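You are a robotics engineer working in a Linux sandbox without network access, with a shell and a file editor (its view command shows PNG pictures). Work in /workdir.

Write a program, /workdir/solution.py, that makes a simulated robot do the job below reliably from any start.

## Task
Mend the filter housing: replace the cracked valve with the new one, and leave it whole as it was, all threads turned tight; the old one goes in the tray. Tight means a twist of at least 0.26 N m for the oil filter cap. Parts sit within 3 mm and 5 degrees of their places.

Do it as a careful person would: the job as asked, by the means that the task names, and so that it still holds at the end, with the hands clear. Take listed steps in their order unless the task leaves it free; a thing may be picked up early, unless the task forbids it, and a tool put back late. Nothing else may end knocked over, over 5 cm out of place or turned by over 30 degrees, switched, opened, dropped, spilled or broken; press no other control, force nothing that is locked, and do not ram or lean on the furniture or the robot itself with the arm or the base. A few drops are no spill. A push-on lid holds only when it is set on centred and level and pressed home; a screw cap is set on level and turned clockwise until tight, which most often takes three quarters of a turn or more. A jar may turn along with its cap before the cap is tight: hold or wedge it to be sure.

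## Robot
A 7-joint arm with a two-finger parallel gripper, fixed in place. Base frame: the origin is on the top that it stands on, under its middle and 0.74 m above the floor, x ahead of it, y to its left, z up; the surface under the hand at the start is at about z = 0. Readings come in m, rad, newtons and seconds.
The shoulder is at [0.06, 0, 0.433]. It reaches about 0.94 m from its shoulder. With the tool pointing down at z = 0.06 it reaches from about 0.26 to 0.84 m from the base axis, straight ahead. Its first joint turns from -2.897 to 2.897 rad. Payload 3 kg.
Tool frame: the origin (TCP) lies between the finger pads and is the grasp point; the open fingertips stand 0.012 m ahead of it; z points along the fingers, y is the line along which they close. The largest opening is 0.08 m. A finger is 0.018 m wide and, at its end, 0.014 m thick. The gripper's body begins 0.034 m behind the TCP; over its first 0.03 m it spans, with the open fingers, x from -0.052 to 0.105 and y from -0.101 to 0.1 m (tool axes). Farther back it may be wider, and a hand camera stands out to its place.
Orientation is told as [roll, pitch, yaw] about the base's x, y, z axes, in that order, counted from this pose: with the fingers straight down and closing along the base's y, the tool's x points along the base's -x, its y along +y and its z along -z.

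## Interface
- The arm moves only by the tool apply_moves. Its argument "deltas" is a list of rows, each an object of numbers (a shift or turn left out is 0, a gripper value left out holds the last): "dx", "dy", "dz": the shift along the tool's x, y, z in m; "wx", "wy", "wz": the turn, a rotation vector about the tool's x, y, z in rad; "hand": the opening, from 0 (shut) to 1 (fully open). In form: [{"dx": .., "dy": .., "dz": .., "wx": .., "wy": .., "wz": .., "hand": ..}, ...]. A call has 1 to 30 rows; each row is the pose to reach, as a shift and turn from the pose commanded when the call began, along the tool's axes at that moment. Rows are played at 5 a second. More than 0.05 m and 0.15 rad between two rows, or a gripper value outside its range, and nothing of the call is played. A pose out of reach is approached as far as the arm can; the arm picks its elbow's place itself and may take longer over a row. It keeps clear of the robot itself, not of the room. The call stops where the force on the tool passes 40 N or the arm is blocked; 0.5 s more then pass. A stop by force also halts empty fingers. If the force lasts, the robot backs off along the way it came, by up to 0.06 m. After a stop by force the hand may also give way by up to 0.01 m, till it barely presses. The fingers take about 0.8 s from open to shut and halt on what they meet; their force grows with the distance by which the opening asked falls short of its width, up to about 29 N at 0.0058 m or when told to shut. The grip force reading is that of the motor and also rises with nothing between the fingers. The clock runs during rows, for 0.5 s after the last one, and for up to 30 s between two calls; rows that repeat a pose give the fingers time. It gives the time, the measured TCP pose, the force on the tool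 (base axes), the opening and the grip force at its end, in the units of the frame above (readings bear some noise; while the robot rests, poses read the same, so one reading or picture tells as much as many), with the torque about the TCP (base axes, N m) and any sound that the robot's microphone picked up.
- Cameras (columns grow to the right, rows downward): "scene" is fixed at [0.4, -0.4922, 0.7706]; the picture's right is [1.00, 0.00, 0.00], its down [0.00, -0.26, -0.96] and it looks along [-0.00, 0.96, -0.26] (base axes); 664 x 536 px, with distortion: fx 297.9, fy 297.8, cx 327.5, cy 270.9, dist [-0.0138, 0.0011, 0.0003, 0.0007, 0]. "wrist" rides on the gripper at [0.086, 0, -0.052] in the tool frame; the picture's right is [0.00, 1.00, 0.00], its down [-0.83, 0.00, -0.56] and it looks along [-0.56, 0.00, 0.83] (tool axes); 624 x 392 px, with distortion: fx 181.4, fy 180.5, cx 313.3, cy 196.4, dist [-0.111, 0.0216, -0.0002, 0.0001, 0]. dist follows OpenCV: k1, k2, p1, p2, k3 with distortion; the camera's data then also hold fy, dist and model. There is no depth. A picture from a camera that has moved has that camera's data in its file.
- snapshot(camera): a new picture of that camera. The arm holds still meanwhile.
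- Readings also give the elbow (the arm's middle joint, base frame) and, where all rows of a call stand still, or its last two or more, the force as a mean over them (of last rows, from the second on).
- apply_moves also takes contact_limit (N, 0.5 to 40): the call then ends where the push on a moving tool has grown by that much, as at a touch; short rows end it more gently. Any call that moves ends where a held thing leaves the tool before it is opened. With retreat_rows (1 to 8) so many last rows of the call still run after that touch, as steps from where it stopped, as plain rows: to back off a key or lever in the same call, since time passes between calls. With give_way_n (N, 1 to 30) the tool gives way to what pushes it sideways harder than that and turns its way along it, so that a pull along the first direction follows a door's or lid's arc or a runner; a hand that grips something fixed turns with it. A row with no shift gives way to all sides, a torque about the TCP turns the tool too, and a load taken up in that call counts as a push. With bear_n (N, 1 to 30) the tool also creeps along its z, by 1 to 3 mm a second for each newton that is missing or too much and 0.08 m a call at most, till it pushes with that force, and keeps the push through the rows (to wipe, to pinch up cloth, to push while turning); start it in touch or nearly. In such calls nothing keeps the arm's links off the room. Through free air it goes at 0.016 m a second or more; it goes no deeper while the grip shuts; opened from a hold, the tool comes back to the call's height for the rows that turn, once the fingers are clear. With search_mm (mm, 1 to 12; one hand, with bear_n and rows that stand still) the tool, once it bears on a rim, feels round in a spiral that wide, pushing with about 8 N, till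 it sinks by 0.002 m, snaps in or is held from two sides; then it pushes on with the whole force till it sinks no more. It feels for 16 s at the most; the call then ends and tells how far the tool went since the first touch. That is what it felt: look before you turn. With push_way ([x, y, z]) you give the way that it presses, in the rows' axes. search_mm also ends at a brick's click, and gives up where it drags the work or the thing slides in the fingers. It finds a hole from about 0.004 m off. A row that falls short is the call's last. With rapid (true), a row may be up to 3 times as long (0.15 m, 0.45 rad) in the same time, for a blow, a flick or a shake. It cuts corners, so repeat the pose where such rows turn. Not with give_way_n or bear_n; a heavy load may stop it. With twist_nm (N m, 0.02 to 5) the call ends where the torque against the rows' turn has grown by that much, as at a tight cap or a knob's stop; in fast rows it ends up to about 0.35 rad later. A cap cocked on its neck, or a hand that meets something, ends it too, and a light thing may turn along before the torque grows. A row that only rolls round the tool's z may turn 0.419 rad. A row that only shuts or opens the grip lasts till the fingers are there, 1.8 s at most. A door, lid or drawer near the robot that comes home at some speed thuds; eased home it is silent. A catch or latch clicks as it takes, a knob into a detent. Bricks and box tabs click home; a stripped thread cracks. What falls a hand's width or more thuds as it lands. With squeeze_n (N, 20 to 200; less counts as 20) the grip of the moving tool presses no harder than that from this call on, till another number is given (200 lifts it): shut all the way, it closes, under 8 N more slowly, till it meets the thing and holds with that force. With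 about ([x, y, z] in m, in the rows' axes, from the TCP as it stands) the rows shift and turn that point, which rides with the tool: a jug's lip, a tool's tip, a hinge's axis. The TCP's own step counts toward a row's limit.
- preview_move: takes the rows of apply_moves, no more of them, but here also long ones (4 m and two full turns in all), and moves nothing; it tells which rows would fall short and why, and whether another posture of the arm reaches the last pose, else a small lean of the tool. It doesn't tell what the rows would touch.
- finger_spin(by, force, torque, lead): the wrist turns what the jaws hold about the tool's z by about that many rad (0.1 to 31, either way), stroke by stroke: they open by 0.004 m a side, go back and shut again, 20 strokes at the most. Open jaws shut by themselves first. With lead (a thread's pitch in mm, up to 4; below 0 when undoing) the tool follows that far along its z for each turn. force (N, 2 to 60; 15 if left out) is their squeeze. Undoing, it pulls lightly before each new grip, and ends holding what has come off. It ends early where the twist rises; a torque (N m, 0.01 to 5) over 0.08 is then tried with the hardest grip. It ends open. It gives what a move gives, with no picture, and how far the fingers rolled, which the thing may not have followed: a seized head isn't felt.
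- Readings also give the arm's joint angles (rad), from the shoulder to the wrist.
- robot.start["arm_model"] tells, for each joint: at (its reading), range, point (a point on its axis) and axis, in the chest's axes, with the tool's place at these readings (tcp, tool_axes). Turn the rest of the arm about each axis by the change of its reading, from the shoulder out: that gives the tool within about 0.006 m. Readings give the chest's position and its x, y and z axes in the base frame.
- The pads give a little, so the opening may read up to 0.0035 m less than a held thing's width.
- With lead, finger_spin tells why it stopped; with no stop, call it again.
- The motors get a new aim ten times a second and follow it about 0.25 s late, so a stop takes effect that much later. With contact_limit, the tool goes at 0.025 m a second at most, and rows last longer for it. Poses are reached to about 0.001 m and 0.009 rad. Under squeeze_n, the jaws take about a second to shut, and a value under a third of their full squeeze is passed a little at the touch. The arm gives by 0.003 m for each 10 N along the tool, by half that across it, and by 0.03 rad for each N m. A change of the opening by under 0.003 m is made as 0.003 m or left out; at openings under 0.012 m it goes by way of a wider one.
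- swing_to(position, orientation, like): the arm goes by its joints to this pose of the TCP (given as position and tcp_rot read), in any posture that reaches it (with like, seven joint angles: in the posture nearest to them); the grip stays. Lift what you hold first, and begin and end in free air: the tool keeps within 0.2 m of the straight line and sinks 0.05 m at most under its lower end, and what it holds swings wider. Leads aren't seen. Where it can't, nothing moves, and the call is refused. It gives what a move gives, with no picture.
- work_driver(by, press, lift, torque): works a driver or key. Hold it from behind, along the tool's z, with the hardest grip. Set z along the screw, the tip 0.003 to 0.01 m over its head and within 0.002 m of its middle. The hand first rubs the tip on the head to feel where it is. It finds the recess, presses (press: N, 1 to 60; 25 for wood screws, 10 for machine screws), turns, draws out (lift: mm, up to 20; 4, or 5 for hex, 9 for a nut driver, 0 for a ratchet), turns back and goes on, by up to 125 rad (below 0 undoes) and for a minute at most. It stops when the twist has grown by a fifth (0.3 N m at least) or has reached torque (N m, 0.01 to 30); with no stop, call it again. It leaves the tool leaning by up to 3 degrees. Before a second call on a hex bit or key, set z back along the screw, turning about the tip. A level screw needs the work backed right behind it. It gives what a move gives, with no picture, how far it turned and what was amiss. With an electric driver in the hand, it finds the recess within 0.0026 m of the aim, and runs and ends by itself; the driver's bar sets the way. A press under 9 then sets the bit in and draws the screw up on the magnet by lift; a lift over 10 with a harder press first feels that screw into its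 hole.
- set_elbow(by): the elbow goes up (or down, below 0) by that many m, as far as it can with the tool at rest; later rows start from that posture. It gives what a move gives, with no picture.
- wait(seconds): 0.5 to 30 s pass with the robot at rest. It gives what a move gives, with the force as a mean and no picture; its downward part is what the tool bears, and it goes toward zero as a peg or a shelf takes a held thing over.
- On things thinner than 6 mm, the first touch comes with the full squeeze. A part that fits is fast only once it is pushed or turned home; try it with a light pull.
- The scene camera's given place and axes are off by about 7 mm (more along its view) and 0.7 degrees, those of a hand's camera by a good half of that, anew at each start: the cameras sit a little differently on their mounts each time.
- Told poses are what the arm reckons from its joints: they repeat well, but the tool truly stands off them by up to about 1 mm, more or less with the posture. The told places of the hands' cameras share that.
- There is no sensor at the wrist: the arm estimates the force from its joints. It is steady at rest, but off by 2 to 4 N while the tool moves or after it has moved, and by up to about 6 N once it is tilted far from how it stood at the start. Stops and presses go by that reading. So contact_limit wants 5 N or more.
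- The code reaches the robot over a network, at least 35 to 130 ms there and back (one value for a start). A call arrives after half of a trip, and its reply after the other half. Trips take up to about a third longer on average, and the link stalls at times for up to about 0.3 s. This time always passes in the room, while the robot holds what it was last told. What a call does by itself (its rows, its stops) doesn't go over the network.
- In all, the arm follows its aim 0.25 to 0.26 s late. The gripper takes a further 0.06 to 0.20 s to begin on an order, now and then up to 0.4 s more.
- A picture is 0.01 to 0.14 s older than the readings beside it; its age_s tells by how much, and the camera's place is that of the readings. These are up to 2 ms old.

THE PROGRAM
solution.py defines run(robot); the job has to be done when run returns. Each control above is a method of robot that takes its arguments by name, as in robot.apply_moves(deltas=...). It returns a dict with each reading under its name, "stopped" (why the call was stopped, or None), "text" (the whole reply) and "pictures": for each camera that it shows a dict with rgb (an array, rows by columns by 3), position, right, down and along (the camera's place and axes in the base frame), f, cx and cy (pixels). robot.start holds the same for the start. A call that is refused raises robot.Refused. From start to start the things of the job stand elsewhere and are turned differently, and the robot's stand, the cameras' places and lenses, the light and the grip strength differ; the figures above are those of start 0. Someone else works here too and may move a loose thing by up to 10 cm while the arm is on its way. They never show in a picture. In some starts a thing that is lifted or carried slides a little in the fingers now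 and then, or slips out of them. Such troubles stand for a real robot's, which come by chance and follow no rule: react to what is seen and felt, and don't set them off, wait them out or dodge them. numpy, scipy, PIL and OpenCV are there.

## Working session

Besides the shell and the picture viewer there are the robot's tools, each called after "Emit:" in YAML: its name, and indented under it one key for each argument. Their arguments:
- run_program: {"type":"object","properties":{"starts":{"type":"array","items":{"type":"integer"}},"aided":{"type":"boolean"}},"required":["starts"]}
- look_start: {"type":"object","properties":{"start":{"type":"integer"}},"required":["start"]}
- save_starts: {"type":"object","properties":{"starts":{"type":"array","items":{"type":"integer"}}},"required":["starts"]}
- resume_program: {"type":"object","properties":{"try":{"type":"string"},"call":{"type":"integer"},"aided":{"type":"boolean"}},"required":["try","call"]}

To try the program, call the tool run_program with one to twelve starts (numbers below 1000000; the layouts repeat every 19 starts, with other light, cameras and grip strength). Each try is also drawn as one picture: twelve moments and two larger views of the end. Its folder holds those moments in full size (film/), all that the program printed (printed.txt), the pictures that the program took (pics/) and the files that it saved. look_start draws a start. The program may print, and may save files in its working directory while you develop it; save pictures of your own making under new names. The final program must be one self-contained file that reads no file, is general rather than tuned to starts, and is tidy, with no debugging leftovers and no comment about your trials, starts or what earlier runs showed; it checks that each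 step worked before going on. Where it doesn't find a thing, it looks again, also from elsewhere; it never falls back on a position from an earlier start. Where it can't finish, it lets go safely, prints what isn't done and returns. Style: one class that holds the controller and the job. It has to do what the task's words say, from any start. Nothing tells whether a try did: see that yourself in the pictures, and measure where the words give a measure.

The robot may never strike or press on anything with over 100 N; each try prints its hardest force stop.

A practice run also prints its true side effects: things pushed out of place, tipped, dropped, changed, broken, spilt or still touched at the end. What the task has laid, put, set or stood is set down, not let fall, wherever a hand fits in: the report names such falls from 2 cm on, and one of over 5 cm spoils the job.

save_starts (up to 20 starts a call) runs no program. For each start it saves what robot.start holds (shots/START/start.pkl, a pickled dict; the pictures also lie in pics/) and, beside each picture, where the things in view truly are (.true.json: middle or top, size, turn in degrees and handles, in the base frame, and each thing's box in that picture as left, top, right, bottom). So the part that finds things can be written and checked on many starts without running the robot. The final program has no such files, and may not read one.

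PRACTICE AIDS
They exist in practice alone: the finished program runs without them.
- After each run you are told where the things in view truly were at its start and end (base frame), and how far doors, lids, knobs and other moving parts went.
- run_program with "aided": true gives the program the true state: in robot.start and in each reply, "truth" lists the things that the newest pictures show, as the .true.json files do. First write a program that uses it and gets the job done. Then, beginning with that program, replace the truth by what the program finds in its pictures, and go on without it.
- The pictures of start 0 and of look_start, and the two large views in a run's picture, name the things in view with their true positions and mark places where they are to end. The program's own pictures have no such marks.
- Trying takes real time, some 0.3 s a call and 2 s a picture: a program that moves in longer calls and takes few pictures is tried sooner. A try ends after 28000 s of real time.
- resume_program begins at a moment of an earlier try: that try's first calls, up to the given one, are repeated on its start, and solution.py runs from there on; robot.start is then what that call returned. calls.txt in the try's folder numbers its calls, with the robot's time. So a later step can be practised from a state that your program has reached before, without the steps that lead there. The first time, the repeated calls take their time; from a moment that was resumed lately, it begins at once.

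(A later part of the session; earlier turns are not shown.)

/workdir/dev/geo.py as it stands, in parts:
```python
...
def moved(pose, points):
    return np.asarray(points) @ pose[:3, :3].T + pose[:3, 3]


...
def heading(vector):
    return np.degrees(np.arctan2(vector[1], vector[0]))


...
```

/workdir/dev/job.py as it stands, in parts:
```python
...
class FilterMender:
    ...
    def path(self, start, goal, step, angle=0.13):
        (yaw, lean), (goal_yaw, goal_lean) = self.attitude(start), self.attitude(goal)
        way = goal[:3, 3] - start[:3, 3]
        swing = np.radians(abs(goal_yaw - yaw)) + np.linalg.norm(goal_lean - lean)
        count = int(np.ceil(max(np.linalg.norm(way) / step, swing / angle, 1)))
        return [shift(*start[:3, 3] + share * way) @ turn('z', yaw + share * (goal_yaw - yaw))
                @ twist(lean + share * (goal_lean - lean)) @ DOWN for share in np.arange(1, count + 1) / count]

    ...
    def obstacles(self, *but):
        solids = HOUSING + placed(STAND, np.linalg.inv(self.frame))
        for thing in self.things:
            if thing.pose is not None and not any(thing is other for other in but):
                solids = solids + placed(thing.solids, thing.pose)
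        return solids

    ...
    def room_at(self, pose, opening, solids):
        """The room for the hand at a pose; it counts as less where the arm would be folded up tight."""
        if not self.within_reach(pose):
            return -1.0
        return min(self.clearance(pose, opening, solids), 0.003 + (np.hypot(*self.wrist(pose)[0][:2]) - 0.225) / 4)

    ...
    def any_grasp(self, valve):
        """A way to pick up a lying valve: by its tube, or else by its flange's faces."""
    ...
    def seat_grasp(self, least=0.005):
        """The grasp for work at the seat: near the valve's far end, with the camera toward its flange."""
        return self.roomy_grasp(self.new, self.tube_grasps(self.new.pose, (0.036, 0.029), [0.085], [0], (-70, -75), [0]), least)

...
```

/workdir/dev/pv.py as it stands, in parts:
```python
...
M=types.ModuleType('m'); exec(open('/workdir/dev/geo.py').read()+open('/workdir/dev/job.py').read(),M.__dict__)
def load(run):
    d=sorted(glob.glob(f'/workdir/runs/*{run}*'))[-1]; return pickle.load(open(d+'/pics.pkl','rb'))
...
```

```bash
cd /workdir; cat > dev/t18.py <<'E'
import sys; sys.path.insert(0,'dev')
from pv import *
import os
def first(st):
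    d=[x for x in sorted(glob.glob(f'runs/0[23][0-9]_start{st}')) if os.path.exists(x+'/pics.pkl') and os.path.getsize(x+'/pics.pkl')>5e6][-1]
    P=pickle.load(open(d+'/pics.pkl','rb')); p=P[6]
    j=M.FilterMender(SimpleNamespace(start=pickle.load(open(f'shots/{st}/start.pkl','rb')))); j.frame,j.mount=p['frame'],p['mount']
    for t in j.things: t.pose=p['poses'][t.name]
    for t in (j.cap,j.element,j.old): t.pose=t.seat
    return j,p
if __name__=='__main__':
  for st in range(19):
    j,p=first(st)
    def kind():
        try: j.seat_grasp(0.008); return 'seat'
        except M.NoRoom: pass
        try: g,o,w=j.any_grasp(j.new)
        except M.NoRoom: return 'NONE'
        return ('flange' if w<0.01 else 'tube')+' %.0f'%(1000*j.room_at(j.new.pose@g,o,j.obstacles(j.new)))
    a=kind(); j.cap.pose=j.element.pose=j.old.pose=None; b=kind()
    print(st,p['who'].split('<')[2],(M.moved(j.new.pose,[0,0,.05])[:2]*1000).round(),round(M.heading(j.new.pose[:3,2])),'leaflet',(j.leaflet.pose[:2,3]*1000).round(),round(M.heading(j.leaflet.pose[:3,0])),'shoulder',(M.moved(np.linalg.inv(j.frame),j.shoulder)[:2]*1000).round(),a,'|',b)
E
python3 dev/t18.py
```

```text
0 ready_valve [213. 149.] -150 leaflet [ 88. 230.] 0 shoulder [-378. -137.] tube 12 | seat
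1 ready_valve [177.  50.] -71 leaflet [-28. 174.] -2 shoulder [-478.   12.] tube 11 | tube 11
2 ready_valve [136. 132.] 35 leaflet [ 52. 194.] 0 shoulder [-428.  -87.] flange 14 | flange 14
3 ready_valve [110.  88.] -125 leaflet [ 32. 198.] -2 shoulder [-477. -103.] tube 6 | tube 8
4 ready_valve [302. 126.] -28 leaflet [-40. 194.] 14 shoulder [-477.  -88.] flange 21 | flange 21
5 ready_valve [  85. -139.] 37 leaflet [124.  98.] 0 shoulder [-478.  -88.] tube 12 | tube 17
6 ready_valve [157. -25.] -144 leaflet [ 52. 122.] 0 shoulder [-378.  -88.] flange 12 | flange 12
7 ready_valve [182. -14.] 81 leaflet [ 96. 170.] 0 shoulder [-427. -187.] flange 26 | flange 26
8 ready_valve [140. -97.] -125 leaflet [20. 82.] 0 shoulder [-477. -138.] flange 19 | tube 12
9 ready_valve [182.  26.] 93 leaflet [124. 138.] 2 shoulder [-478. -188.] flange 20 | flange 20
10 ready_valve [234. 137.] 119 leaflet [-96. 178.] -4 shoulder [-477. -187.] tube 17 | tube 17
11 ready_valve [192. 143.] 105 leaflet [ 60. 226.] -2 shoulder [-478. -187.] tube 13 | tube 13
12 ready_valve [155. -76.] -140 leaflet [-68. 146.] 10 shoulder [-520.  -85.] tube 3 | flange 7
13 ready_valve [304.  98.] -9 leaflet [ -8. 122.] 4 shoulder [-428.  -53.] tube 12 | tube 12
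14 ready_valve [ 80. 117.] 135 leaflet [ 36. 182.] 0 shoulder [-477. -188.] flange -2 | flange 9
15 ready_valve [255. 145.] -28 leaflet [-80. 154.] -18 shoulder [-427. -138.] tube 6 | tube 6
16 ready_valve [127. -76.] 152 leaflet [  8. 130.] -8 shoulder [-479. -138.] tube 16 | tube 16
17 ready_valve [146. 112.] 179 leaflet [ 32. 158.] -2 shoulder [-477. -137.] flange 15 | flange 17
18 ready_valve [224. 170.] 18 leaflet [-72. 206.] 2 shoulder [-478.  -87.] tube 13 | tube 13
```

```bash
cd /workdir && wc -l dev/*.py && cat dev/mk.sh
```

```text
    63 dev/debug.py
   357 dev/geo.py
   858 dev/job.py
   618 dev/job_v1.py
    75 dev/p1.py
    52 dev/p2.py
    22 dev/pv.py
    10 dev/t1.py
    27 dev/t10.py
     6 dev/t11.py
    18 dev/t12.py
    15 dev/t13.py
     8 dev/t14.py
    13 dev/t15.py
    13 dev/t16.py
    22 dev/t17.py
    21 dev/t18.py
    20 dev/t2.py
    13 dev/t3.py
    11 dev/t4.py
    22 dev/t5.py
    15 dev/t6.py
    26 dev/t7.py
    20 dev/t8.py
    18 dev/t9.py
    11 dev/x1.py
  2354 total
#!/bin/bash
cd /workdir; if [ "$1" = final ]; then cat dev/geo.py dev/job.py > solution.py; else cat dev/geo.py dev/job.py dev/debug.py $1 > solution.py; fi; python3 -c "import ast;ast.parse(open('solution.py').read())"
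```

```bash
cd /workdir && cat dev/geo.py
```

```text
"""Replace the cracked valve of an oil filter housing.

Places are told in the housing's frame: the origin lies on the table under the cap's axis,
x runs along the mounting plate toward the oil cooler and z points up.  A part's own frame
has its origin in the middle of its lower end and z along its axis.
"""
from itertools import product
from types import SimpleNamespace

import cv2
import numpy as np
from scipy.optimize import least_squares
from scipy.spatial import ConvexHull
from scipy.spatial.transform import Rotation


# ---------------------------------------------------------------- geometry

def shift(x=0.0, y=0.0, z=0.0):
    pose = np.eye(4)
    pose[:3, 3] = x, y, z
    return pose


def twist(vector):
    pose = np.eye(4)
    pose[:3, :3] = Rotation.from_rotvec(vector).as_matrix()
    return pose


def turn(axis, degrees):
    return twist(np.eye(3)['xyz'.index(axis)] * np.radians(degrees))


def nudge(change):
    """The pose for a shift and a rotation vector, given as six numbers."""
    return shift(*change[:3]) @ twist(change[3:6])


def moved(pose, points):
    return np.asarray(points) @ pose[:3, :3].T + pose[:3, 3]


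def apart(first, second):
    """The distance and the angle, in degrees, between two poses."""
    step = np.linalg.inv(first) @ second
    return np.linalg.norm(step[:3, 3]), np.degrees(Rotation.from_matrix(step[:3, :3]).magnitude())


def heading(vector):
    return np.degrees(np.arctan2(vector[1], vector[0]))


def unit(vectors):
    return vectors / (np.linalg.norm(vectors, axis=-1, keepdims=True) + 1e-12)


def solid(corners):
    corners = np.array(corners, float)
    return SimpleNamespace(corners=corners, planes=np.unique(ConvexHull(corners).equations.round(7), axis=0))


def box(xs, ys, zs):
    return solid(list(product(xs, ys, zs)))


def rod(low, high, radius, top_radius=None, sides=20):
    angles = np.arange(sides) * 2 * np.pi / sides
    return solid([(r * np.cos(a), r * np.sin(a), z)
                  for z, r in ((low, radius), (high, top_radius or radius)) for a in angles])


def placed(solids, pose):
    back = np.linalg.inv(pose)
    return [SimpleNamespace(corners=moved(pose, s.corners), planes=s.planes @ back) for s in solids]


def distance(points, solids):
    """How far each point is from the nearest solid, at the least; below zero inside one."""
    nearest = np.full(points.shape[:-1], np.inf)
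    for s in solids:
        nearest = np.minimum(nearest, (points @ s.planes[:, :3].T + s.planes[:, 3]).max(-1))
    return nearest


def blocked(eye, points, solids, margin=0.0):
    """Whether the line from the eye to each point passes through a solid."""
    hit = np.zeros(points.shape[:-1], bool)
    for s in solids:
        room = margin - s.planes[:, :3] @ eye - s.planes[:, 3]
        rate = (points - eye) @ s.planes[:, :3].T
        crossing = room / np.where(np.abs(rate) < 1e-9, 1e-9, rate)
        enter = np.where(rate <= -1e-9, crossing, 0).max(-1, initial=0)
        leave = np.where(rate > -1e-9, crossing, 1).min(-1, initial=1)
        hit |= enter < leave
    return hit


# ---------------------------------------------------------------- pictures

def read_picture(picture, on_hand):
    pose = shift(*picture['position'])
    pose[:3, :3] = np.column_stack([picture[axis] for axis in ('right', 'down', 'along')])
    return SimpleNamespace(rgb=np.asarray(picture['rgb'], np.float32), told=pose, pose=pose, on_hand=on_hand,
                           focal=np.array([picture['f'], picture.get('fy', picture['f'])]),
                           centre=np.array([picture['cx'], picture['cy']]),
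                           dist=np.array(picture.get('dist', np.zeros(5)), float))


def project(view, points, camera=None):
    """The pixels of points, and which of them lie in the picture and clear of the hand."""
    local = moved(np.linalg.inv(view.pose if camera is None else camera), points)
    x, y = np.moveaxis(local[..., :2] / np.maximum(local[..., 2:], 1e-3), -1, 0)
    r2 = x * x + y * y
    k1, k2, p1, p2, k3 = view.dist
    gain = 1 + r2 * (k1 + r2 * (k2 + r2 * k3))
    pixels = np.stack([x * gain + 2 * p1 * x * y + p2 * (r2 + 2 * x * x),
                       y * gain + 2 * p2 * x * y + p1 * (r2 + 2 * y * y)], -1) * view.focal + view.centre
    inside = ((pixels > 2) & (pixels < np.array(view.rgb.shape[1::-1]) - 3)).all(-1)
    return pixels, inside & (local[..., 2] > 0.01) & (r2 < 5) & ((y < 0.22) | (not view.on_hand))


def sample(image, pixels):
    return cv2.remap(image, np.clip(pixels, -9, 9999).astype(np.float32), None, cv2.INTER_LINEAR,
                     borderMode=cv2.BORDER_REPLICATE)


def ramp(values, zero, one):
    return np.clip((values - zero) / (one - zero), 0, 1)


def looks(view, grid, height, screens=()):
    """A plan view at one height: how red, blue, brown, pale, white and dark it is, compared with the table."""
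    points = grid + [0, 0, height]
    pixels, seen = project(view, points)
    seen[seen] = ~blocked(view.pose[:3, 3], points[seen], screens, 0.002)
    red, green, blue = np.moveaxis(np.log(sample(view.rgb, pixels) + 8), -1, 0)
    usual = seen & (red - green < 0.45)
    if usual.sum() < 100:
        return dict.fromkeys(('red', 'blue', 'brown', 'pale', 'white', 'dark'), np.full(seen.shape, np.nan))
    wood = usual & (red - blue >= np.median((red - blue)[usual]))
    level, hue, warmth = (values - np.percentile(values[wood], 30) for values in (red, red - green, red - blue))
    tiles = max(round(len(grid) * (grid[0, 1, 0] - grid[0, 0, 0]) / 0.02), 2)
    around = cv2.resize(np.uint8(255 * ramp(np.where(seen, level, 0), -3, 2)), (tiles, tiles), interpolation=cv2.INTER_AREA)
    around = cv2.resize(cv2.medianBlur(around, 21), seen.shape) / 51 - 3
    pale = ramp(warmth, -0.09, -0.22)
    found = {'red': ramp(hue, 0.2, 0.45), 'blue': ramp(warmth, -0.55, -0.8), 'pale': pale,
             'brown': ramp(warmth - hue, -0.05, 0.15) * ramp(hue, 0.1, 0.25),
             'white': pale * ramp(level, -0.5, -0.15) * ramp(warmth, -0.8, -0.55),
             'dark': ramp(level - around, -0.2, -0.6) * ramp(warmth, -0.8, -0.55)}
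    return {name: np.where(seen, value, np.nan) for name, value in found.items()}


def plan_grid(centre, half, step):
    x, y = np.meshgrid(np.arange(-half, half, step) + centre[0], np.arange(-half, half, step) + centre[1])
    return np.dstack([x, y, 0 * x])


def match(views, grid, pattern, yaws, screens=()):
    """Slide a pattern over the plan view; gives the best score and its yaw at each place.

    A pattern is a list of (look, height, weight, region), the region as a test on x and y.
    """
    step = grid[0, 1, 0] - grid[0, 0, 0]
    plans = {height: [looks(view, grid, height, screens) for view in views] for height in {t[1] for t in pattern}}
    maps = []
    for look, height, weight, _ in pattern:
        stack = np.array([plan[look] for plan in plans[height]])
        count = np.isfinite(stack).sum(0)
        maps.append(np.float32(np.where(count > 0, np.nansum(stack, 0) / np.maximum(count, 1), 0.25)))
    x, y = np.meshgrid(*[np.arange(-round(0.24 / step), round(0.24 / step) + 1) * step] * 2)
    best, best_yaw = np.full(grid.shape[:2], -np.inf), np.zeros(grid.shape[:2])
    for yaw in yaws:
        c, s = np.cos(np.radians(yaw)), np.sin(np.radians(yaw))
        score = 0
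        for image, (_, _, weight, region) in zip(maps, pattern):
            mask = region(c * x + s * y, c * y - s * x)
            cut = int(min(np.minimum(index, len(x) - 1 - index).min() for index in np.nonzero(mask)))
            mask = mask[cut:len(x) - cut, cut:len(x) - cut]
            score = score + weight * cv2.filter2D(image, -1, np.float32(mask / mask.sum()), borderType=cv2.BORDER_REPLICATE)
        best_yaw[score > best] = yaw
        best = np.maximum(best, score)
    return best, best_yaw


def peaks(grid, scores, yaws, count, spacing):
    scores, found = scores.copy(), []
    for _ in range(count):
        at = np.unravel_index(scores.argmax(), scores.shape)
        found.append((scores[at], shift(*grid[at]) @ turn('z', yaws[at])))
        scores[np.linalg.norm(grid - grid[at], axis=-1) < spacing] = -np.inf
    return found


def band(half_x, half_y, inner, outer, centre=(0.0, 0.0)):
    """The region that lies between two distances outside a rectangle."""
    def region(x, y):
        out = np.maximum(np.abs(x - centre[0]) - half_x, np.abs(y - centre[1]) - half_y)
        return (out >= inner) & (out < outer)
    return region


def ring(inner, outer):
    return lambda x, y: (np.hypot(x, y) >= inner) & (np.hypot(x, y) < outer)


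def find_edges(view, solids, pose, tone, reach, screens, backdrop):
    """Look for a thing's outline within reach (pixels) of where its pose puts it.

    The tone weighs red, green and blue so that the thing is brighter than what lies around it.
    Gives the outline's points in the thing's frame, the pixels found for them, the outline's
    normals in the picture, and how many points were looked for.
    """
    camera = np.linalg.inv(pose) @ view.pose
    eye, points, tangents, middles = camera[:3, 3], [], [], []
    for s in solids:
        local = moved(np.linalg.inv(camera), s.corners)
        flat = local[:, :2] / np.maximum(local[:, 2:], 0.005)
        loop = cv2.convexHull(np.float32(flat), returnPoints=False).ravel()
        for a, b in zip(loop, np.roll(loop, 1)):
            count = int(np.clip(np.linalg.norm(flat[a] - flat[b]) * view.focal[0] / 5, 1, 30))
            for share in (np.arange(count) + 0.5) / count:
                points.append(s.corners[a] + share * (s.corners[b] - s.corners[a]))
                tangents.append(unit(s.corners[b] - s.corners[a]))
                middles.append(s.corners.mean(0))
    points = np.array(points)
    pixels, wanted = project(view, points, camera)
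    wanted &= ~blocked(eye, eye + 3 * (points - eye), solids, -0.0003)
    wanted &= ~blocked(view.pose[:3, 3], moved(pose, points), screens, 0.002)
    wanted &= ~blocked(view.pose[:3, 3], moved(pose, eye + 9 * (points - eye)), backdrop, 0.002)
    along = unit(project(view, points + 1e-4 * np.array(tangents), camera)[0] - pixels)
    normals = along[:, ::-1] * [1, -1]
    inward = project(view, points + 0.01 * (middles - points), camera)[0] - pixels
    normals *= -np.sign((normals * inward).sum(1, keepdims=True))
    offsets = np.arange(-reach - 2, reach + 2.01, 0.25)
    colours = np.mean([sample(view.rgb, pixels[:, None] + offsets[:, None] * normals[:, None] + side * along[:, None])
                       for side in (-1, 0, 1)], 0)
    fall, level = (colours[:, :-8] - colours[:, 8:]) @ tone, colours @ np.abs(tone)
    rows, top = np.arange(len(points))[:, None], fall[:, 4:-4].argmax(1)[:, None] + 4
    window = top + np.arange(-4, 5)
    weights = np.maximum(fall[rows, window] - 0.6 * fall[rows, top], 0) + 1e-9
    offset = (weights * offsets[4:-4][window]).sum(1) / weights.sum(1)
    found = wanted & (fall[rows, top] > 0.12 * (level[rows, top + 4] + 20)).ravel()
    return points[found], (pixels + offset[:, None] * normals)[found], normals[found], wanted.sum()


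def fit_outlines(views, bodies, model, spread, reaches, screens=(), backdrop=()):
    """Adjust numbers, from zero and within about their spread, till the outlines meet the pictures' edges.

    bodies lists (solids, tone); model(numbers, view) gives their pose and the camera's.  Outlines
    aren't sought behind screens, nor in front of the backdrop, which is of the same tone.
    Gives the numbers and the share of the outlines that was matched.
    """
    numbers = np.zeros(len(spread))
    for reach in reaches:
        edges, sought = [], 0
        for view, (solids, tone) in product(views, bodies):
            pose, camera = model(numbers, view)
            *found, count = find_edges(SimpleNamespace(**{**vars(view), 'pose': camera}), solids, pose, tone, reach,
                                       screens, backdrop)
            edges.append((view, *found))
            sought += count

        def misses(values):
            rows = []
            for view, points, pixels, normals in edges:
                pose, camera = model(values * spread, view)
                rows.append(((project(view, moved(pose, points), camera)[0] - pixels) * normals).sum(1))
            return np.concatenate(rows)

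        def cost(values):
            miss, scale = misses(values), 0.2 * reach
            return np.r_[np.sign(miss) * np.sqrt(np.log1p((miss / scale) ** 2)) * scale, 0.7 * values]

        numbers = least_squares(cost, numbers / spread, max_nfev=12).x * spread
    return numbers, (np.abs(misses(numbers / spread)) < 1.2).sum() / max(sought, 30)


# ---------------------------------------------------------------- the things

PLATE = box((-0.1505, 0.1505), (-0.0602, 0.0602), (0, 0.0063))
COOLER_TOP = box((0.0462, 0.1282), (-0.0369, 0.0369), (0.0570, 0.0573))
COOLER = box((0.046, 0.128), (-0.037, 0.037), (0, 0.061))
PIPE = box((-0.143, -0.09), (0.004, 0.02), (0, 0.066))
COLLAR = rod(0, 0.06, 0.039, sides=12)
HOUSING = [PLATE, COOLER, PIPE, COLLAR, box((-0.116, 0.05), (-0.04, 0.04), (0, 0.026)),
           box((-0.079, -0.061), (-0.021, -0.003), (0, 0.06))]
VALVE = [rod(0, 0.014, 0.007), rod(0.014, 0.018, 0.016), rod(0.018, 0.1, 0.0085)]
AXIS = np.outer(np.linspace(0, 0.1, 6), [0, 0, 1])
ELEMENT = [rod(0, 0.092, 0.027)]
CAP = [rod(0, 0.012, 0.033), rod(0.012, 0.017, 0.039), rod(0.017, 0.085, 0.035, 0.0335),
       rod(0.085, 0.1, 0.0335, 0.0268), rod(0.1, 0.116, 0.013)]
HOLDER = [box((-0.061, 0.061), (-0.031, 0.031), (0, 0.02))]
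TRAY = [box(xs, ys, (0, height)) for xs, ys, height in (
    ((-0.086, 0.086), (-0.061, 0.061), 0.004),
    ((-0.086, -0.08), (-0.061, 0.061), 0.028), ((0.08, 0.086), (-0.061, 0.061), 0.028),
    ((-0.086, 0.086), (-0.061, -0.055), 0.028), ((-0.086, 0.086), (0.055, 0.061), 0.028))]
LEAFLET = [solid([(x, y, z) for x in (-0.225, 0.225) for y, z in ((-0.012, 0), (0.2, 0), (0.085, 0.272), (0.105, 0.272))])]
STAND = [box((-0.25, 0.15), (-0.22, 0.22), (0, 0.1)), box((-0.1, 0.15), (-0.11, 0.11), (0, 0.2))]
ROBOT = STAND + [box((-0.1, 0.15), (-0.11, 0.11), (0.2, 0.45))]

DARK, WHITE, BROWN, BROWN_ON_RED = (-1, 0, 0), (0, 0, 1), (0, 0, -1), (0, 1, -0.8)
HOUSING_PATTERN = [('dark', 0.004, 1.5, lambda x, y: band(0.15, 0.06, -1, 0)(x, y) & ((x < 0.04) | (np.abs(y) > 0.04))),
                   ('dark', 0.004, -1.5, band(0.15, 0.06, 0.005, 0.03)),
                   ('dark', 0.058, -0.5, band(0.033, 0.03, -1, 0, (0.088, 0))),
                   ('pale', 0.058, 0.5, band(0.033, 0.03, -1, 0, (0.088, 0))),
                   ('dark', 0.12, 1, ring(0, 0.035))]
TRAY_PATTERN = [('red', 0.026, 1, band(0.085, 0.06, -1, 0)), ('red', 0.026, -1, band(0.085, 0.06, 0.001, 0.012))]
HOLDER_PATTERN = [('blue', 0.018, 1, band(0.06, 0.03, -1, 0)), ('blue', 0.018, -1, band(0.06, 0.03, 0.001, 0.012))]
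LEAFLET_PATTERN = [('white', 0.0, 1, band(0.21, 0.01, -1, 0, (0, 0.01))),
                   ('pale', 0.0, -1, band(0.21, 0.01, -1, 0, (0, -0.012))),
                   ('pale', 0.0, 0.5, band(0.21, 0.04, -1, 0, (0, 0.04))),
                   ('pale', 0.0, -0.3, lambda x, y: band(0.235, 0.01, -1, 0, (0, 0.01))(x, y) & (np.abs(x) > 0.213))]


def valve_pattern(look):
    def body(x, y, more):
        return band(0.05, 0.008, -1, more)(x, y) | band(0.003, 0.016, -1, more, (-0.034, 0))(x, y)
    return [(look, 0.013, 1, lambda x, y: body(x, y, 0)),
            (look, 0.013, 0.5, band(0.004, 0.015, -1, 0, (-0.034, 0))),
            (look, 0.013, -1.5, lambda x, y: body(x, y, 0.012) & ~body(x, y, 0.003))]


def standing_pattern(radius, height):
    return [term for level in (0.01, height / 2, height - 0.005) for term in (
        ('dark', level, 0.5, ring(0, radius - 0.002)), ('dark', level, -0.5, ring(radius + 0.002, radius + 0.012)))]


# ---------------------------------------------------------------- the hand

DOWN = turn('y', 180)


def hand_at(x, y, z, yaw):
    return shift(x, y, z) @ turn('z', yaw) @ DOWN


def grasp_at(along, around=0.0, tilt=0.0, back=0.0, spin=0.0):
    """The hand's pose in a part's frame; with no tilt it comes down the part's axis."""
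    return shift(z=along) @ turn('z', around) @ turn('y', tilt) @ DOWN @ turn('z', spin) @ shift(z=-back)


def lattice(xs, ys, zs, step):
    return np.array(list(product(*[np.linspace(a, b, int(np.ceil(abs(b - a) / step)) + 1) for a, b in (xs, ys, zs)])))


def finger_points(opening):
    points = lattice((-0.009, 0.009), (0, 0.014), (-0.03, 0.012), 0.007)
    points[:, 1] = opening / 2 + points[:, 1] * np.interp(points[:, 2], (-0.03, -0.005, 0.012), (1.9, 1.2, 1))
    return np.r_[points, points * [1, -1, 1]]


PALM = np.vstack([lattice((-half, half), (-0.102, 0.102), (-back, -back), 0.012)
                  for half, back in ((0.021, 0.034), (0.026, 0.05), (0.03, 0.075), (0.033, 0.1))]
                 + [lattice((-0.053, -0.053), (-0.04, 0.04), (-0.1, -0.053), 0.015),
                    lattice((0.06, 0.107), (-0.028, 0.028), (-0.085, -0.034), 0.019),
                    lattice((-0.09, 0.09), (-0.03, 0.03), (-0.16, -0.11), 0.06)])
```

```bash
cd /workdir && sed -n 1,440p dev/job.py
```

```text
# ---------------------------------------------------------------- the job

class Trouble(Exception):
    """A step didn't go as it should."""


class NoRoom(Trouble):
    """No pose was found in which the hand is clear of everything."""


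class FilterMender:
    PITCH = 0.003
    HEX_GRIP = 0.1135
    ELEMENT_GRIP = 0.078
    VALVE_GRASP = grasp_at(0.085, 0, -70, 0.005)
    GIVE = 0.0003

    def __init__(self, robot):
        self.robot = robot
        self.reply = robot.start
        self.frame = np.eye(4)
        self.mount = np.eye(4)
        self.aim = self.tool
        self.held = self.grasp = self.held_gap = None
        self.ruled_out = []
        self.arm = SimpleNamespace(tool=self.tool, **{name: np.array(robot.start['arm_model'][name])
                                                      for name in ('at', 'range', 'point', 'axis')})
        self.arm.point += robot.start['chest position']
        self.shoulder, elbow, wrist = self.arm.point[[1, 3, 5]]
        self.arm_length = np.linalg.norm(elbow - self.shoulder) + np.linalg.norm(wrist - elbow)
        self.roll_range = np.degrees(self.arm.range[6])

        def thing(name, solids, **more):
            return SimpleNamespace(name=name, solids=solids, pose=None, yaw=0, **more)

        self.tray = thing('tray', TRAY, pattern=TRAY_PATTERN)
        self.holder = thing('holder', HOLDER, pattern=HOLDER_PATTERN)
        self.leaflet = thing('leaflet', LEAFLET, pattern=LEAFLET_PATTERN)
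        self.cap = thing('cap', CAP, seat=shift(z=0.048), length=0.116, width=0.024, opening=0.045,
                         tones=[DARK], pattern=standing_pattern(0.036, 0.1))
        self.element = thing('element', ELEMENT, seat=shift(z=0.046), length=0.092, width=0.053, opening=0.08,
                             tones=[DARK], pattern=standing_pattern(0.027, 0.092))
        self.old = thing('old valve', VALVE, seat=shift(z=0.028), length=0.1, width=0.018, opening=0.04,
                         tones=[BROWN_ON_RED, BROWN], pattern=valve_pattern('brown'))
        self.new = thing('new valve', VALVE, seat=shift(z=0.028), length=0.1, width=0.018, opening=0.04,
                         tones=[WHITE], pattern=valve_pattern('white'))
        self.things = [self.tray, self.holder, self.leaflet, self.cap, self.element, self.old, self.new]

    # ------------------------------------------------------------ readings

    @property
    def tool(self):
        pose = shift(*self.reply['position'])
        pose[:3, :3] = Rotation.from_euler('xyz', self.reply['tcp_rot']).as_matrix()
        return np.linalg.inv(self.frame) @ pose @ DOWN

    @property
    def gap(self):
        return self.reply['finger_gap']

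    @property
    def load(self):
        """Where the held part is."""
        return self.tool @ np.linalg.inv(self.grasp)

    def set_frame(self, frame):
        self.aim = np.linalg.inv(frame) @ self.frame @ self.aim
        self.frame = frame

    # ------------------------------------------------------------ moves

    def play(self, poses, hand=None, **options):
        """Send the tool through poses; tells whether it was stopped on the way."""
        for first in range(0, len(poses), 23):
            rows = []
            for pose in poses[first:first + 23]:
                step = np.linalg.inv(self.aim) @ pose
                numbers = np.r_[step[:3, 3], Rotation.from_matrix(step[:3, :3]).as_rotvec()]
                rows.append(dict(zip(('dx', 'dy', 'dz', 'wx', 'wy', 'wz'), numbers.tolist())))
                if hand is not None:
                    rows[-1]['hand'] = hand
            self.reply = self.robot.apply_moves(deltas=rows, **options)
            stopped, short = self.reply['stopped'], 'out of reach' in self.reply['text']
            self.aim = self.tool if stopped or short else pose
            if 'bear_n' in options:
                self.aim = shift(z=-self.GIVE * max(self.reply['contact_force'][2], 0)) @ self.tool
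            self.check_hold()
            if stopped:
                return True
            if short and (np.array(apart(self.tool, pose)) > (0.005, 3)).any():
                self.ruled_out.append(poses[-1])
                raise Trouble('a pose was out of reach')
        return False

    def check_hold(self):
        if self.held and self.gap < self.held_gap - min(0.005, 0.6 * self.held_gap):
            part, self.held = self.held, None
            part.pose = None
            raise Trouble(f'the {part.name} slipped out of the fingers')

    def easy_yaw(self, pose):
        """The hand's yaw at which the wrist is in the middle of its range."""
        return heading(pose[:3, 3] - moved(np.linalg.inv(self.frame), self.shoulder)) - self.roll_range.mean()

    def attitude(self, pose):
        """A tool pose's yaw, counted the way that the wrist can turn, and its lean."""
        *_, sine, cosine = Rotation.from_matrix((pose @ DOWN)[:3, :3]).as_quat()
        middle = self.easy_yaw(pose)
        yaw = middle + (2 * heading((cosine, sine)) - middle + 180) % 360 - 180
        return yaw, Rotation.from_matrix((turn('z', -yaw) @ pose @ DOWN)[:3, :3]).as_rotvec()

    def path(self, start, goal, step, angle=0.13):
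        (yaw, lean), (goal_yaw, goal_lean) = self.attitude(start), self.attitude(goal)
        way = goal[:3, 3] - start[:3, 3]
        swing = np.radians(abs(goal_yaw - yaw)) + np.linalg.norm(goal_lean - lean)
        count = int(np.ceil(max(np.linalg.norm(way) / step, swing / angle, 1)))
        return [shift(*start[:3, 3] + share * way) @ turn('z', yaw + share * (goal_yaw - yaw))
                @ twist(lean + share * (goal_lean - lean)) @ DOWN for share in np.arange(1, count + 1) / count]

    def move(self, goal, step=0.035):
        """A straight move through free air."""
        stopped = self.play(self.path(self.tool, goal, step) + [goal])
        self.aim = self.tool
        if stopped:
            raise Trouble('the arm was stopped: ' + self.reply['stopped'])

    def pose_at(self, angles):
        """The tool's pose at the given joint angles."""
        pose = np.linalg.inv(self.frame)
        for point, axis, change in zip(self.arm.point, self.arm.axis, angles - self.arm.at):
            pose = pose @ shift(*point) @ twist(axis * change) @ shift(*-point)
        return pose @ self.arm.tool

    def posture(self, pose):
        """Joint angles that reach a pose with the elbow upright and the wrist not wound up."""
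        outward = np.radians(heading(moved(self.frame, pose[:3, 3]) - self.shoulder))
        roll = np.radians(self.roll_range.mean() + self.easy_yaw(pose) - self.attitude(pose)[0])
        plain = np.clip([outward, 0.5, 0, 2.0, 0, 0.7, roll], *self.arm.range.T)

        def misses(angles):
            step = np.linalg.inv(pose) @ self.pose_at(angles)
            return np.r_[step[:3, 3], 0.3 * Rotation.from_matrix(step[:3, :3]).as_rotvec(),
                         (angles - plain) * [0.001, 0.001, 0.02, 0.001, 0.006, 0.001, 0.001]]

        return least_squares(misses, plain, bounds=self.arm.range.T, xtol=1e-3).x

    def swing(self, goal):
        """Go to a pose by the joints, in short stages, ending in the upright posture."""
        start, end = np.array(self.reply['joint angles']), self.posture(goal)
        stages = int(np.abs(end - start)[:6].max() / 0.9) + 1
        for stage, angles in enumerate(np.linspace(start, end, stages + 1)[1:], 1):
            pose = self.frame @ (goal if stage == stages else self.pose_at(angles))
            self.reply = self.robot.swing_to(position=pose[:3, 3].tolist(), like=angles.tolist(),
                                             orientation=Rotation.from_matrix((pose @ DOWN)[:3, :3]).as_euler('xyz').tolist())
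            self.aim = self.tool
            self.check_hold()
            if self.reply['stopped']:
                raise Trouble('the arm was stopped: ' + self.reply['stopped'])

    def rise(self, by, step=0.02):
        self.move(shift(z=by) @ self.tool, step)

    def travel(self, goal, opening=None):
        """Go up as far as is needed to clear everything, swing across, and go down to the goal."""
        solids, gap = self.obstacles(self.held), max(self.gap, opening or 0)
        load = self.held and moved(np.linalg.inv(self.grasp), np.vstack([s.corners for s in self.held.solids]))
        for _ in range(3):
            start = self.tool
            for height in np.arange(min(max(start[2, 3], goal[2, 3]), 0.4), 0.42, 0.015):
                up, over = (shift(z=height - pose[2, 3]) @ pose for pose in (start, goal))
                higher = height > start[2, 3] + 0.002
                way = np.linspace(self.posture(up) if higher else self.reply['joint angles'], self.posture(over), 20)
                if all(self.clearance(self.pose_at(angles), gap, solids, load, floor=0.008) > 0.012 for angles in way):
                    break
            if not higher:
                break
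            self.move(up, 0.025)
        self.swing(over)
        if opening is not None and abs(opening - self.gap) > 0.002:
            self.set_fingers(opening)
        if height > goal[2, 3] + 0.002:
            self.move(goal, 0.025)

    def feel(self, goal, step=0.001):
        """Go to the goal gently; tells whether something was touched on the way."""
        return self.play(self.path(self.aim, goal, step), contact_limit=6)

    def press(self, force, search=None, rock=0.0):
        """Push straight down till the tool sinks no more.

        It may first feel round for an opening (search, in mm), or rock the part round a small circle.
        """
        options = {'search_mm': search} if search else {}
        circle = [shift(rock * np.cos(angle), rock * np.sin(angle)) for angle in np.linspace(0, 2 * np.pi, 9)]
        for _ in range(8):
            before = self.tool[2, 3]
            self.play([step @ self.aim for step in circle] + [self.aim], bear_n=force, push_way=(-self.aim[2, :3]).tolist(), **options)
            if search or self.tool[2, 3] > before - 0.0005:
                return

    def set_fingers(self, opening, squeeze=200):
        for count in range(5):
            before = self.gap
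            self.play([self.aim], opening / 0.08, squeeze_n=squeeze)
            if abs(self.gap - opening) < 0.001 or (count and abs(self.gap - before) < 0.0004):
                return

    def shut_on(self, part, grasp, width=None, squeeze=200):
        """Shut the fingers; tells whether they hold something as wide as the part."""
        self.set_fingers(0, squeeze)
        if not -0.0028 < self.gap - (width or part.width) < 0.0015:
            return False
        self.held, self.grasp, self.held_gap = part, grasp, self.gap
        return True

    def let_go(self, opening):
        if self.held:
            self.held.pose, self.held = self.load, None
        self.set_fingers(min(opening, 0.08))

    def probe(self, highest, lowest):
        """Feel with shut fingers for the top of what stands on the housing's axis, and stay on it."""
        self.travel(hand_at(0, 0, highest + 0.02, 60), 0)
        self.feel(hand_at(0, 0, lowest + 0.012, 60))
        return self.tool[2, 3] - 0.0125

    # ------------------------------------------------------------ room and reach

    def obstacles(self, *but):
        solids = HOUSING + placed(STAND, np.linalg.inv(self.frame))
        for thing in self.things:
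            if thing.pose is not None and not any(thing is other for other in but):
                solids = solids + placed(thing.solids, thing.pose)
        return solids

    def wrist(self, pose):
        """The way from the shoulder to the wrist joint, and balls (middles, radii) that cover the links around it."""
        shoulder = moved(np.linalg.inv(self.frame), self.shoulder)
        flange = moved(pose, [0, 0, -0.21])
        forearm = unit(flange - (shoulder + 0.35 * (flange - shoulder) * [1, 1, 0] + [0, 0, 0.25]))
        side = unit(np.cross(forearm, pose[:3, 2]))
        joint = flange - 0.088 * np.cross(pose[:3, 2], side)
        middles = [moved(pose, [0, 0, -0.14]), flange, moved(pose, [0, 0, -0.25]), joint, joint + 0.08 * side,
                   joint + 0.07 * side - 0.1 * forearm, joint - 0.2 * forearm]
        return joint - shoulder, np.array(middles), np.array([0.05, 0.06, 0.05, 0.06, 0.05, 0.055, 0.07])

    def within_reach(self, pose):
        spare_roll = np.ptp(self.roll_range) / 2 - abs(self.attitude(pose)[0] - self.easy_yaw(pose))
        out = self.wrist(pose)[0]
        failed = any(np.linalg.norm(pose[:2, 3] - other[:2, 3]) < 0.025 and apart(pose, other)[1] < 8
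                     for other in self.ruled_out)
        return not failed and spare_roll > 15 and np.hypot(*out[:2]) > 0.225 and np.linalg.norm(out) < self.arm_length - 0.009

    def clearance(self, pose, opening, solids, load=None, floor=0.001):
        """The room around the hand; below zero where it would touch.  Fingers need only a little."""
        fingers, palm = moved(pose, finger_points(opening)), moved(pose, PALM)
        if load is not None:
            palm = np.r_[palm, moved(pose, load)]
        if fingers[:, 2].min() < floor:
            return -1.0
        _, middles, radii = self.wrist(pose)
        near = [s for s in solids if (s.planes @ pose[:, 3]).max() < 0.17]
        return min(3 * distance(fingers, near).min(), distance(palm, near).min(), palm[:, 2].min(),
                   (np.minimum(distance(middles, solids), middles[:, 2]) - radii).min())

    def room_at(self, pose, opening, solids):
        """The room for the hand at a pose; it counts as less where the arm would be folded up tight."""
        if not self.within_reach(pose):
            return -1.0
        return min(self.clearance(pose, opening, solids), 0.003 + (np.hypot(*self.wrist(pose)[0][:2]) - 0.225) / 4)

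    @staticmethod
    def choose(options, room, enough, least, what):
        """The first option with enough room, else the roomiest."""
        best, most = None, least
        for option in options:
            found = room(option)
            if found >= enough:
                return option
            if found > most:
                best, most = option, found
        if best is None:
            raise NoRoom(f'there is no room {what}')
        return best

    # ------------------------------------------------------------ seeing

    def picture(self, camera='wrist'):
        view = read_picture(self.robot.snapshot(camera=camera)['pictures'][camera], camera == 'wrist')
        view.pose = np.linalg.inv(self.frame) @ view.told @ (self.mount if view.on_hand else np.eye(4))
        return view

    def picture_from(self, pose):
        self.travel(pose)
        return self.picture()

    def housing_guesses(self, view, centre, half, step):
        grid = plan_grid(centre, half, step)
        found = match([view], grid, HOUSING_PATTERN, np.arange(0, 360, 1000 * step), placed(ROBOT, np.linalg.inv(self.frame)))
        return peaks(grid, *found, 2, 0.12)

    def calibrate(self, overview):
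        """Fit the housing's place and the camera's true seat on the hand to views from all round."""
        views = [overview]
        for pose in (hand_at(0, 0, 0.22, 90), hand_at(0.1, 0, 0.22, 0), hand_at(0, -0.02, 0.22, -90),
                     hand_at(0.14, 0.02, 0.31, -90)):
            self.move(pose)
            views.append(self.picture())

        def corrected(numbers):
            return self.frame @ shift(*numbers[:2]) @ twist([0, 0, numbers[2]]), nudge(numbers[3:])

        def model(numbers, view):
            frame, mount = corrected(numbers)
            return np.eye(4), np.linalg.inv(frame) @ view.told @ mount

        screens = placed(CAP, self.cap.seat) + [PIPE, box((0.046, 0.128), (-0.037, 0.037), (0, 0.0545))]
        numbers, share = fit_outlines(views, [([PLATE], (-0.34, -0.33, -0.33)), ([COOLER_TOP], (0.34, 0.33, 0.33))], model,
                                      np.array([0.01, 0.01, 0.05, 0.005, 0.005, 0.007, 0.008, 0.008, 0.008]),
                                      (14, 10, 7, 5, 4, 3, 2), screens)
        if share < 0.6:
            return False
        frame, self.mount = corrected(numbers)
        self.set_frame(frame)
        for view in views:
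            view.pose = np.linalg.inv(self.frame) @ view.told @ self.mount
        for part in (self.cap, self.element, self.old):
            part.pose = part.seat
        self.find_furniture(views)
        self.find_part(self.new, views)
        return True

    def screens(self, *but):
        """What is tall enough to hide things."""
        return [s for s in self.obstacles(*but) + placed(ROBOT[2:], np.linalg.inv(self.frame)) if s.corners[:, 2].max() > 0.04]

    def backdrop(self, part):
        """What a part doesn't stand out against."""
        if part is self.new:
            return [] if self.leaflet.pose is None else placed(LEAFLET, self.leaflet.pose @ shift(y=0.012))
        return self.obstacles(part, self.leaflet, self.tray, self.new)

    def find_furniture(self, views):
        grid = plan_grid((0.12, 0.05), 0.42, 0.004)
        screens = self.screens(self.leaflet)
        for thing, yaws, least in ((self.leaflet, range(0, 360, 2), 0.9), (self.tray, range(0, 180, 2), 0.45),
                                   (self.holder, range(0, 180, 3), 0.45)):
            score, pose = peaks(grid, *match(views, grid, thing.pattern, yaws, screens), 1, 0)[0]
            if score > least:
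                thing.pose = pose

    def find_tray(self, view):
        """Follow the tray, in case it has been pushed aside."""
        grid = plan_grid(self.tray.pose[:3, 3], 0.24, 0.003)
        yaws = heading(self.tray.pose[:3, 0]) + np.arange(-90, 90, 2)
        score, pose = peaks(grid, *match([view], grid, TRAY_PATTERN, yaws, self.screens()), 1, 0)[0]
        if score > 0.4:
            self.tray.pose = pose

    def tray_holds_valve(self, view):
        self.find_tray(view)
        grid = plan_grid(self.tray.pose[:3, 3], 0.2, 0.002)
        x, y, _ = np.moveaxis(moved(np.linalg.inv(self.tray.pose), grid), -1, 0)
        brown = looks(view, grid, 0.013, self.screens())['brown'][band(0.075, 0.05, -1, 0)(x, y)]
        return np.nansum(brown) * 0.002 ** 2 > 3e-4

    def resting(self, part, flat):
        """A part's pose at a place and heading on the table; a valve lies on its flange and far end."""
        if part.solids is not VALVE:
            return flat
        low = [s for s in self.obstacles(self.old, self.new) if s.corners[:, 2].max() < 0.01]

        def support(x, half):
            rim = moved(flat, [(x, y, 0.001) for y in (-half, 0, half)])
            return max([0] + [s.corners[:, 2].max() for s in low if distance(rim, [s]).min() < 0])

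        flange, end = support(-0.034, 0.004) + 0.016, support(0.046, 0.003) + 0.009
        slope = np.degrees(np.arctan2(flange - end, 0.082))
        return flat @ shift(-0.034, 0, flange) @ turn('y', 90 + slope) @ shift(z=-0.016)

    def find_part(self, part, views, centre=(0.1, 0.0), half=0.38):
        """Look for a loose part on the table, first where it was; tells whether it was found."""
        lying = part.solids is VALVE
        screens, backdrop = self.screens(part), self.backdrop(part)

        def guesses():
            if part.pose is not None:
                yield shift(*moved(part.pose, [0, 0, 0.05])[:2]) @ turn('z', lying * heading(part.pose[:3, 2]))
            grid = plan_grid(centre, half, 0.0025)
            scores, yaws = match(views, grid, part.pattern, range(0, 360, 6) if lying else [0], screens)
            scores[distance(grid + [0, 0, 0.012], self.obstacles(part)) < 0.003] = -np.inf
            for score, flat in peaks(grid, scores, yaws, 4, 0.04):
                if score > 0.45:
                    yield flat

        best, found = 0.55, None
        for guess in guesses():
            for start, tone in product([guess, guess @ turn('z', 180)][:1 + lying], part.tones):
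                base = np.linalg.inv(start) @ self.resting(part, start)

                def place(numbers):
                    return start @ shift(*numbers[:2]) @ twist([0, 0, numbers[2] * lying])

                numbers, share = fit_outlines(views, [(part.solids, tone)],
                                              lambda numbers, view: (place(numbers) @ base, view.pose),
                                              np.array([0.005, 0.005, 0.1]), (6, 4, 2), screens, backdrop)
                if share > best:
                    best, found = share, place(numbers)
            if best > 0.7:
                break
        part.pose = None if found is None else self.resting(part, found @ turn('z', part.yaw))
        return found is not None

    def look_for(self, part):
        """Take stock from above, and again from elsewhere till the part is seen."""
        views = []
        for spots in (((0.14, 0.02, 0.32, -90), (0.14, 0.04, 0.33, 90)), ((0.0, -0.1, 0.3, 0), (0.26, -0.04, 0.3, 0)),
                      ((-0.05, -0.12, 0.3, 90), (0.2, 0.12, 0.33, 0))):
            poses = [hand_at(*spot) for spot in spots]
            poses.sort(key=lambda pose: abs(self.attitude(pose)[0] - self.attitude(self.tool)[0]))
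            fresh = [self.picture_from(pose) for pose in poses if self.within_reach(pose)]
            if not views:
                self.find_furniture(fresh)
            views += fresh
            if self.find_part(part, views):
                return
        raise Trouble(f'the {part.name} was not found')

    # ------------------------------------------------------------ handling

    def take(self, part, plan):
        """Pick a loose part up; plan() gives the grasp, the opening and the width to expect."""
        for _ in range(6):
            before = part.pose
            if before is None:
                self.look_for(part)
            grasp, opening, width = plan()
            self.travel(shift(z=0.05) @ part.pose @ grasp, opening)
```

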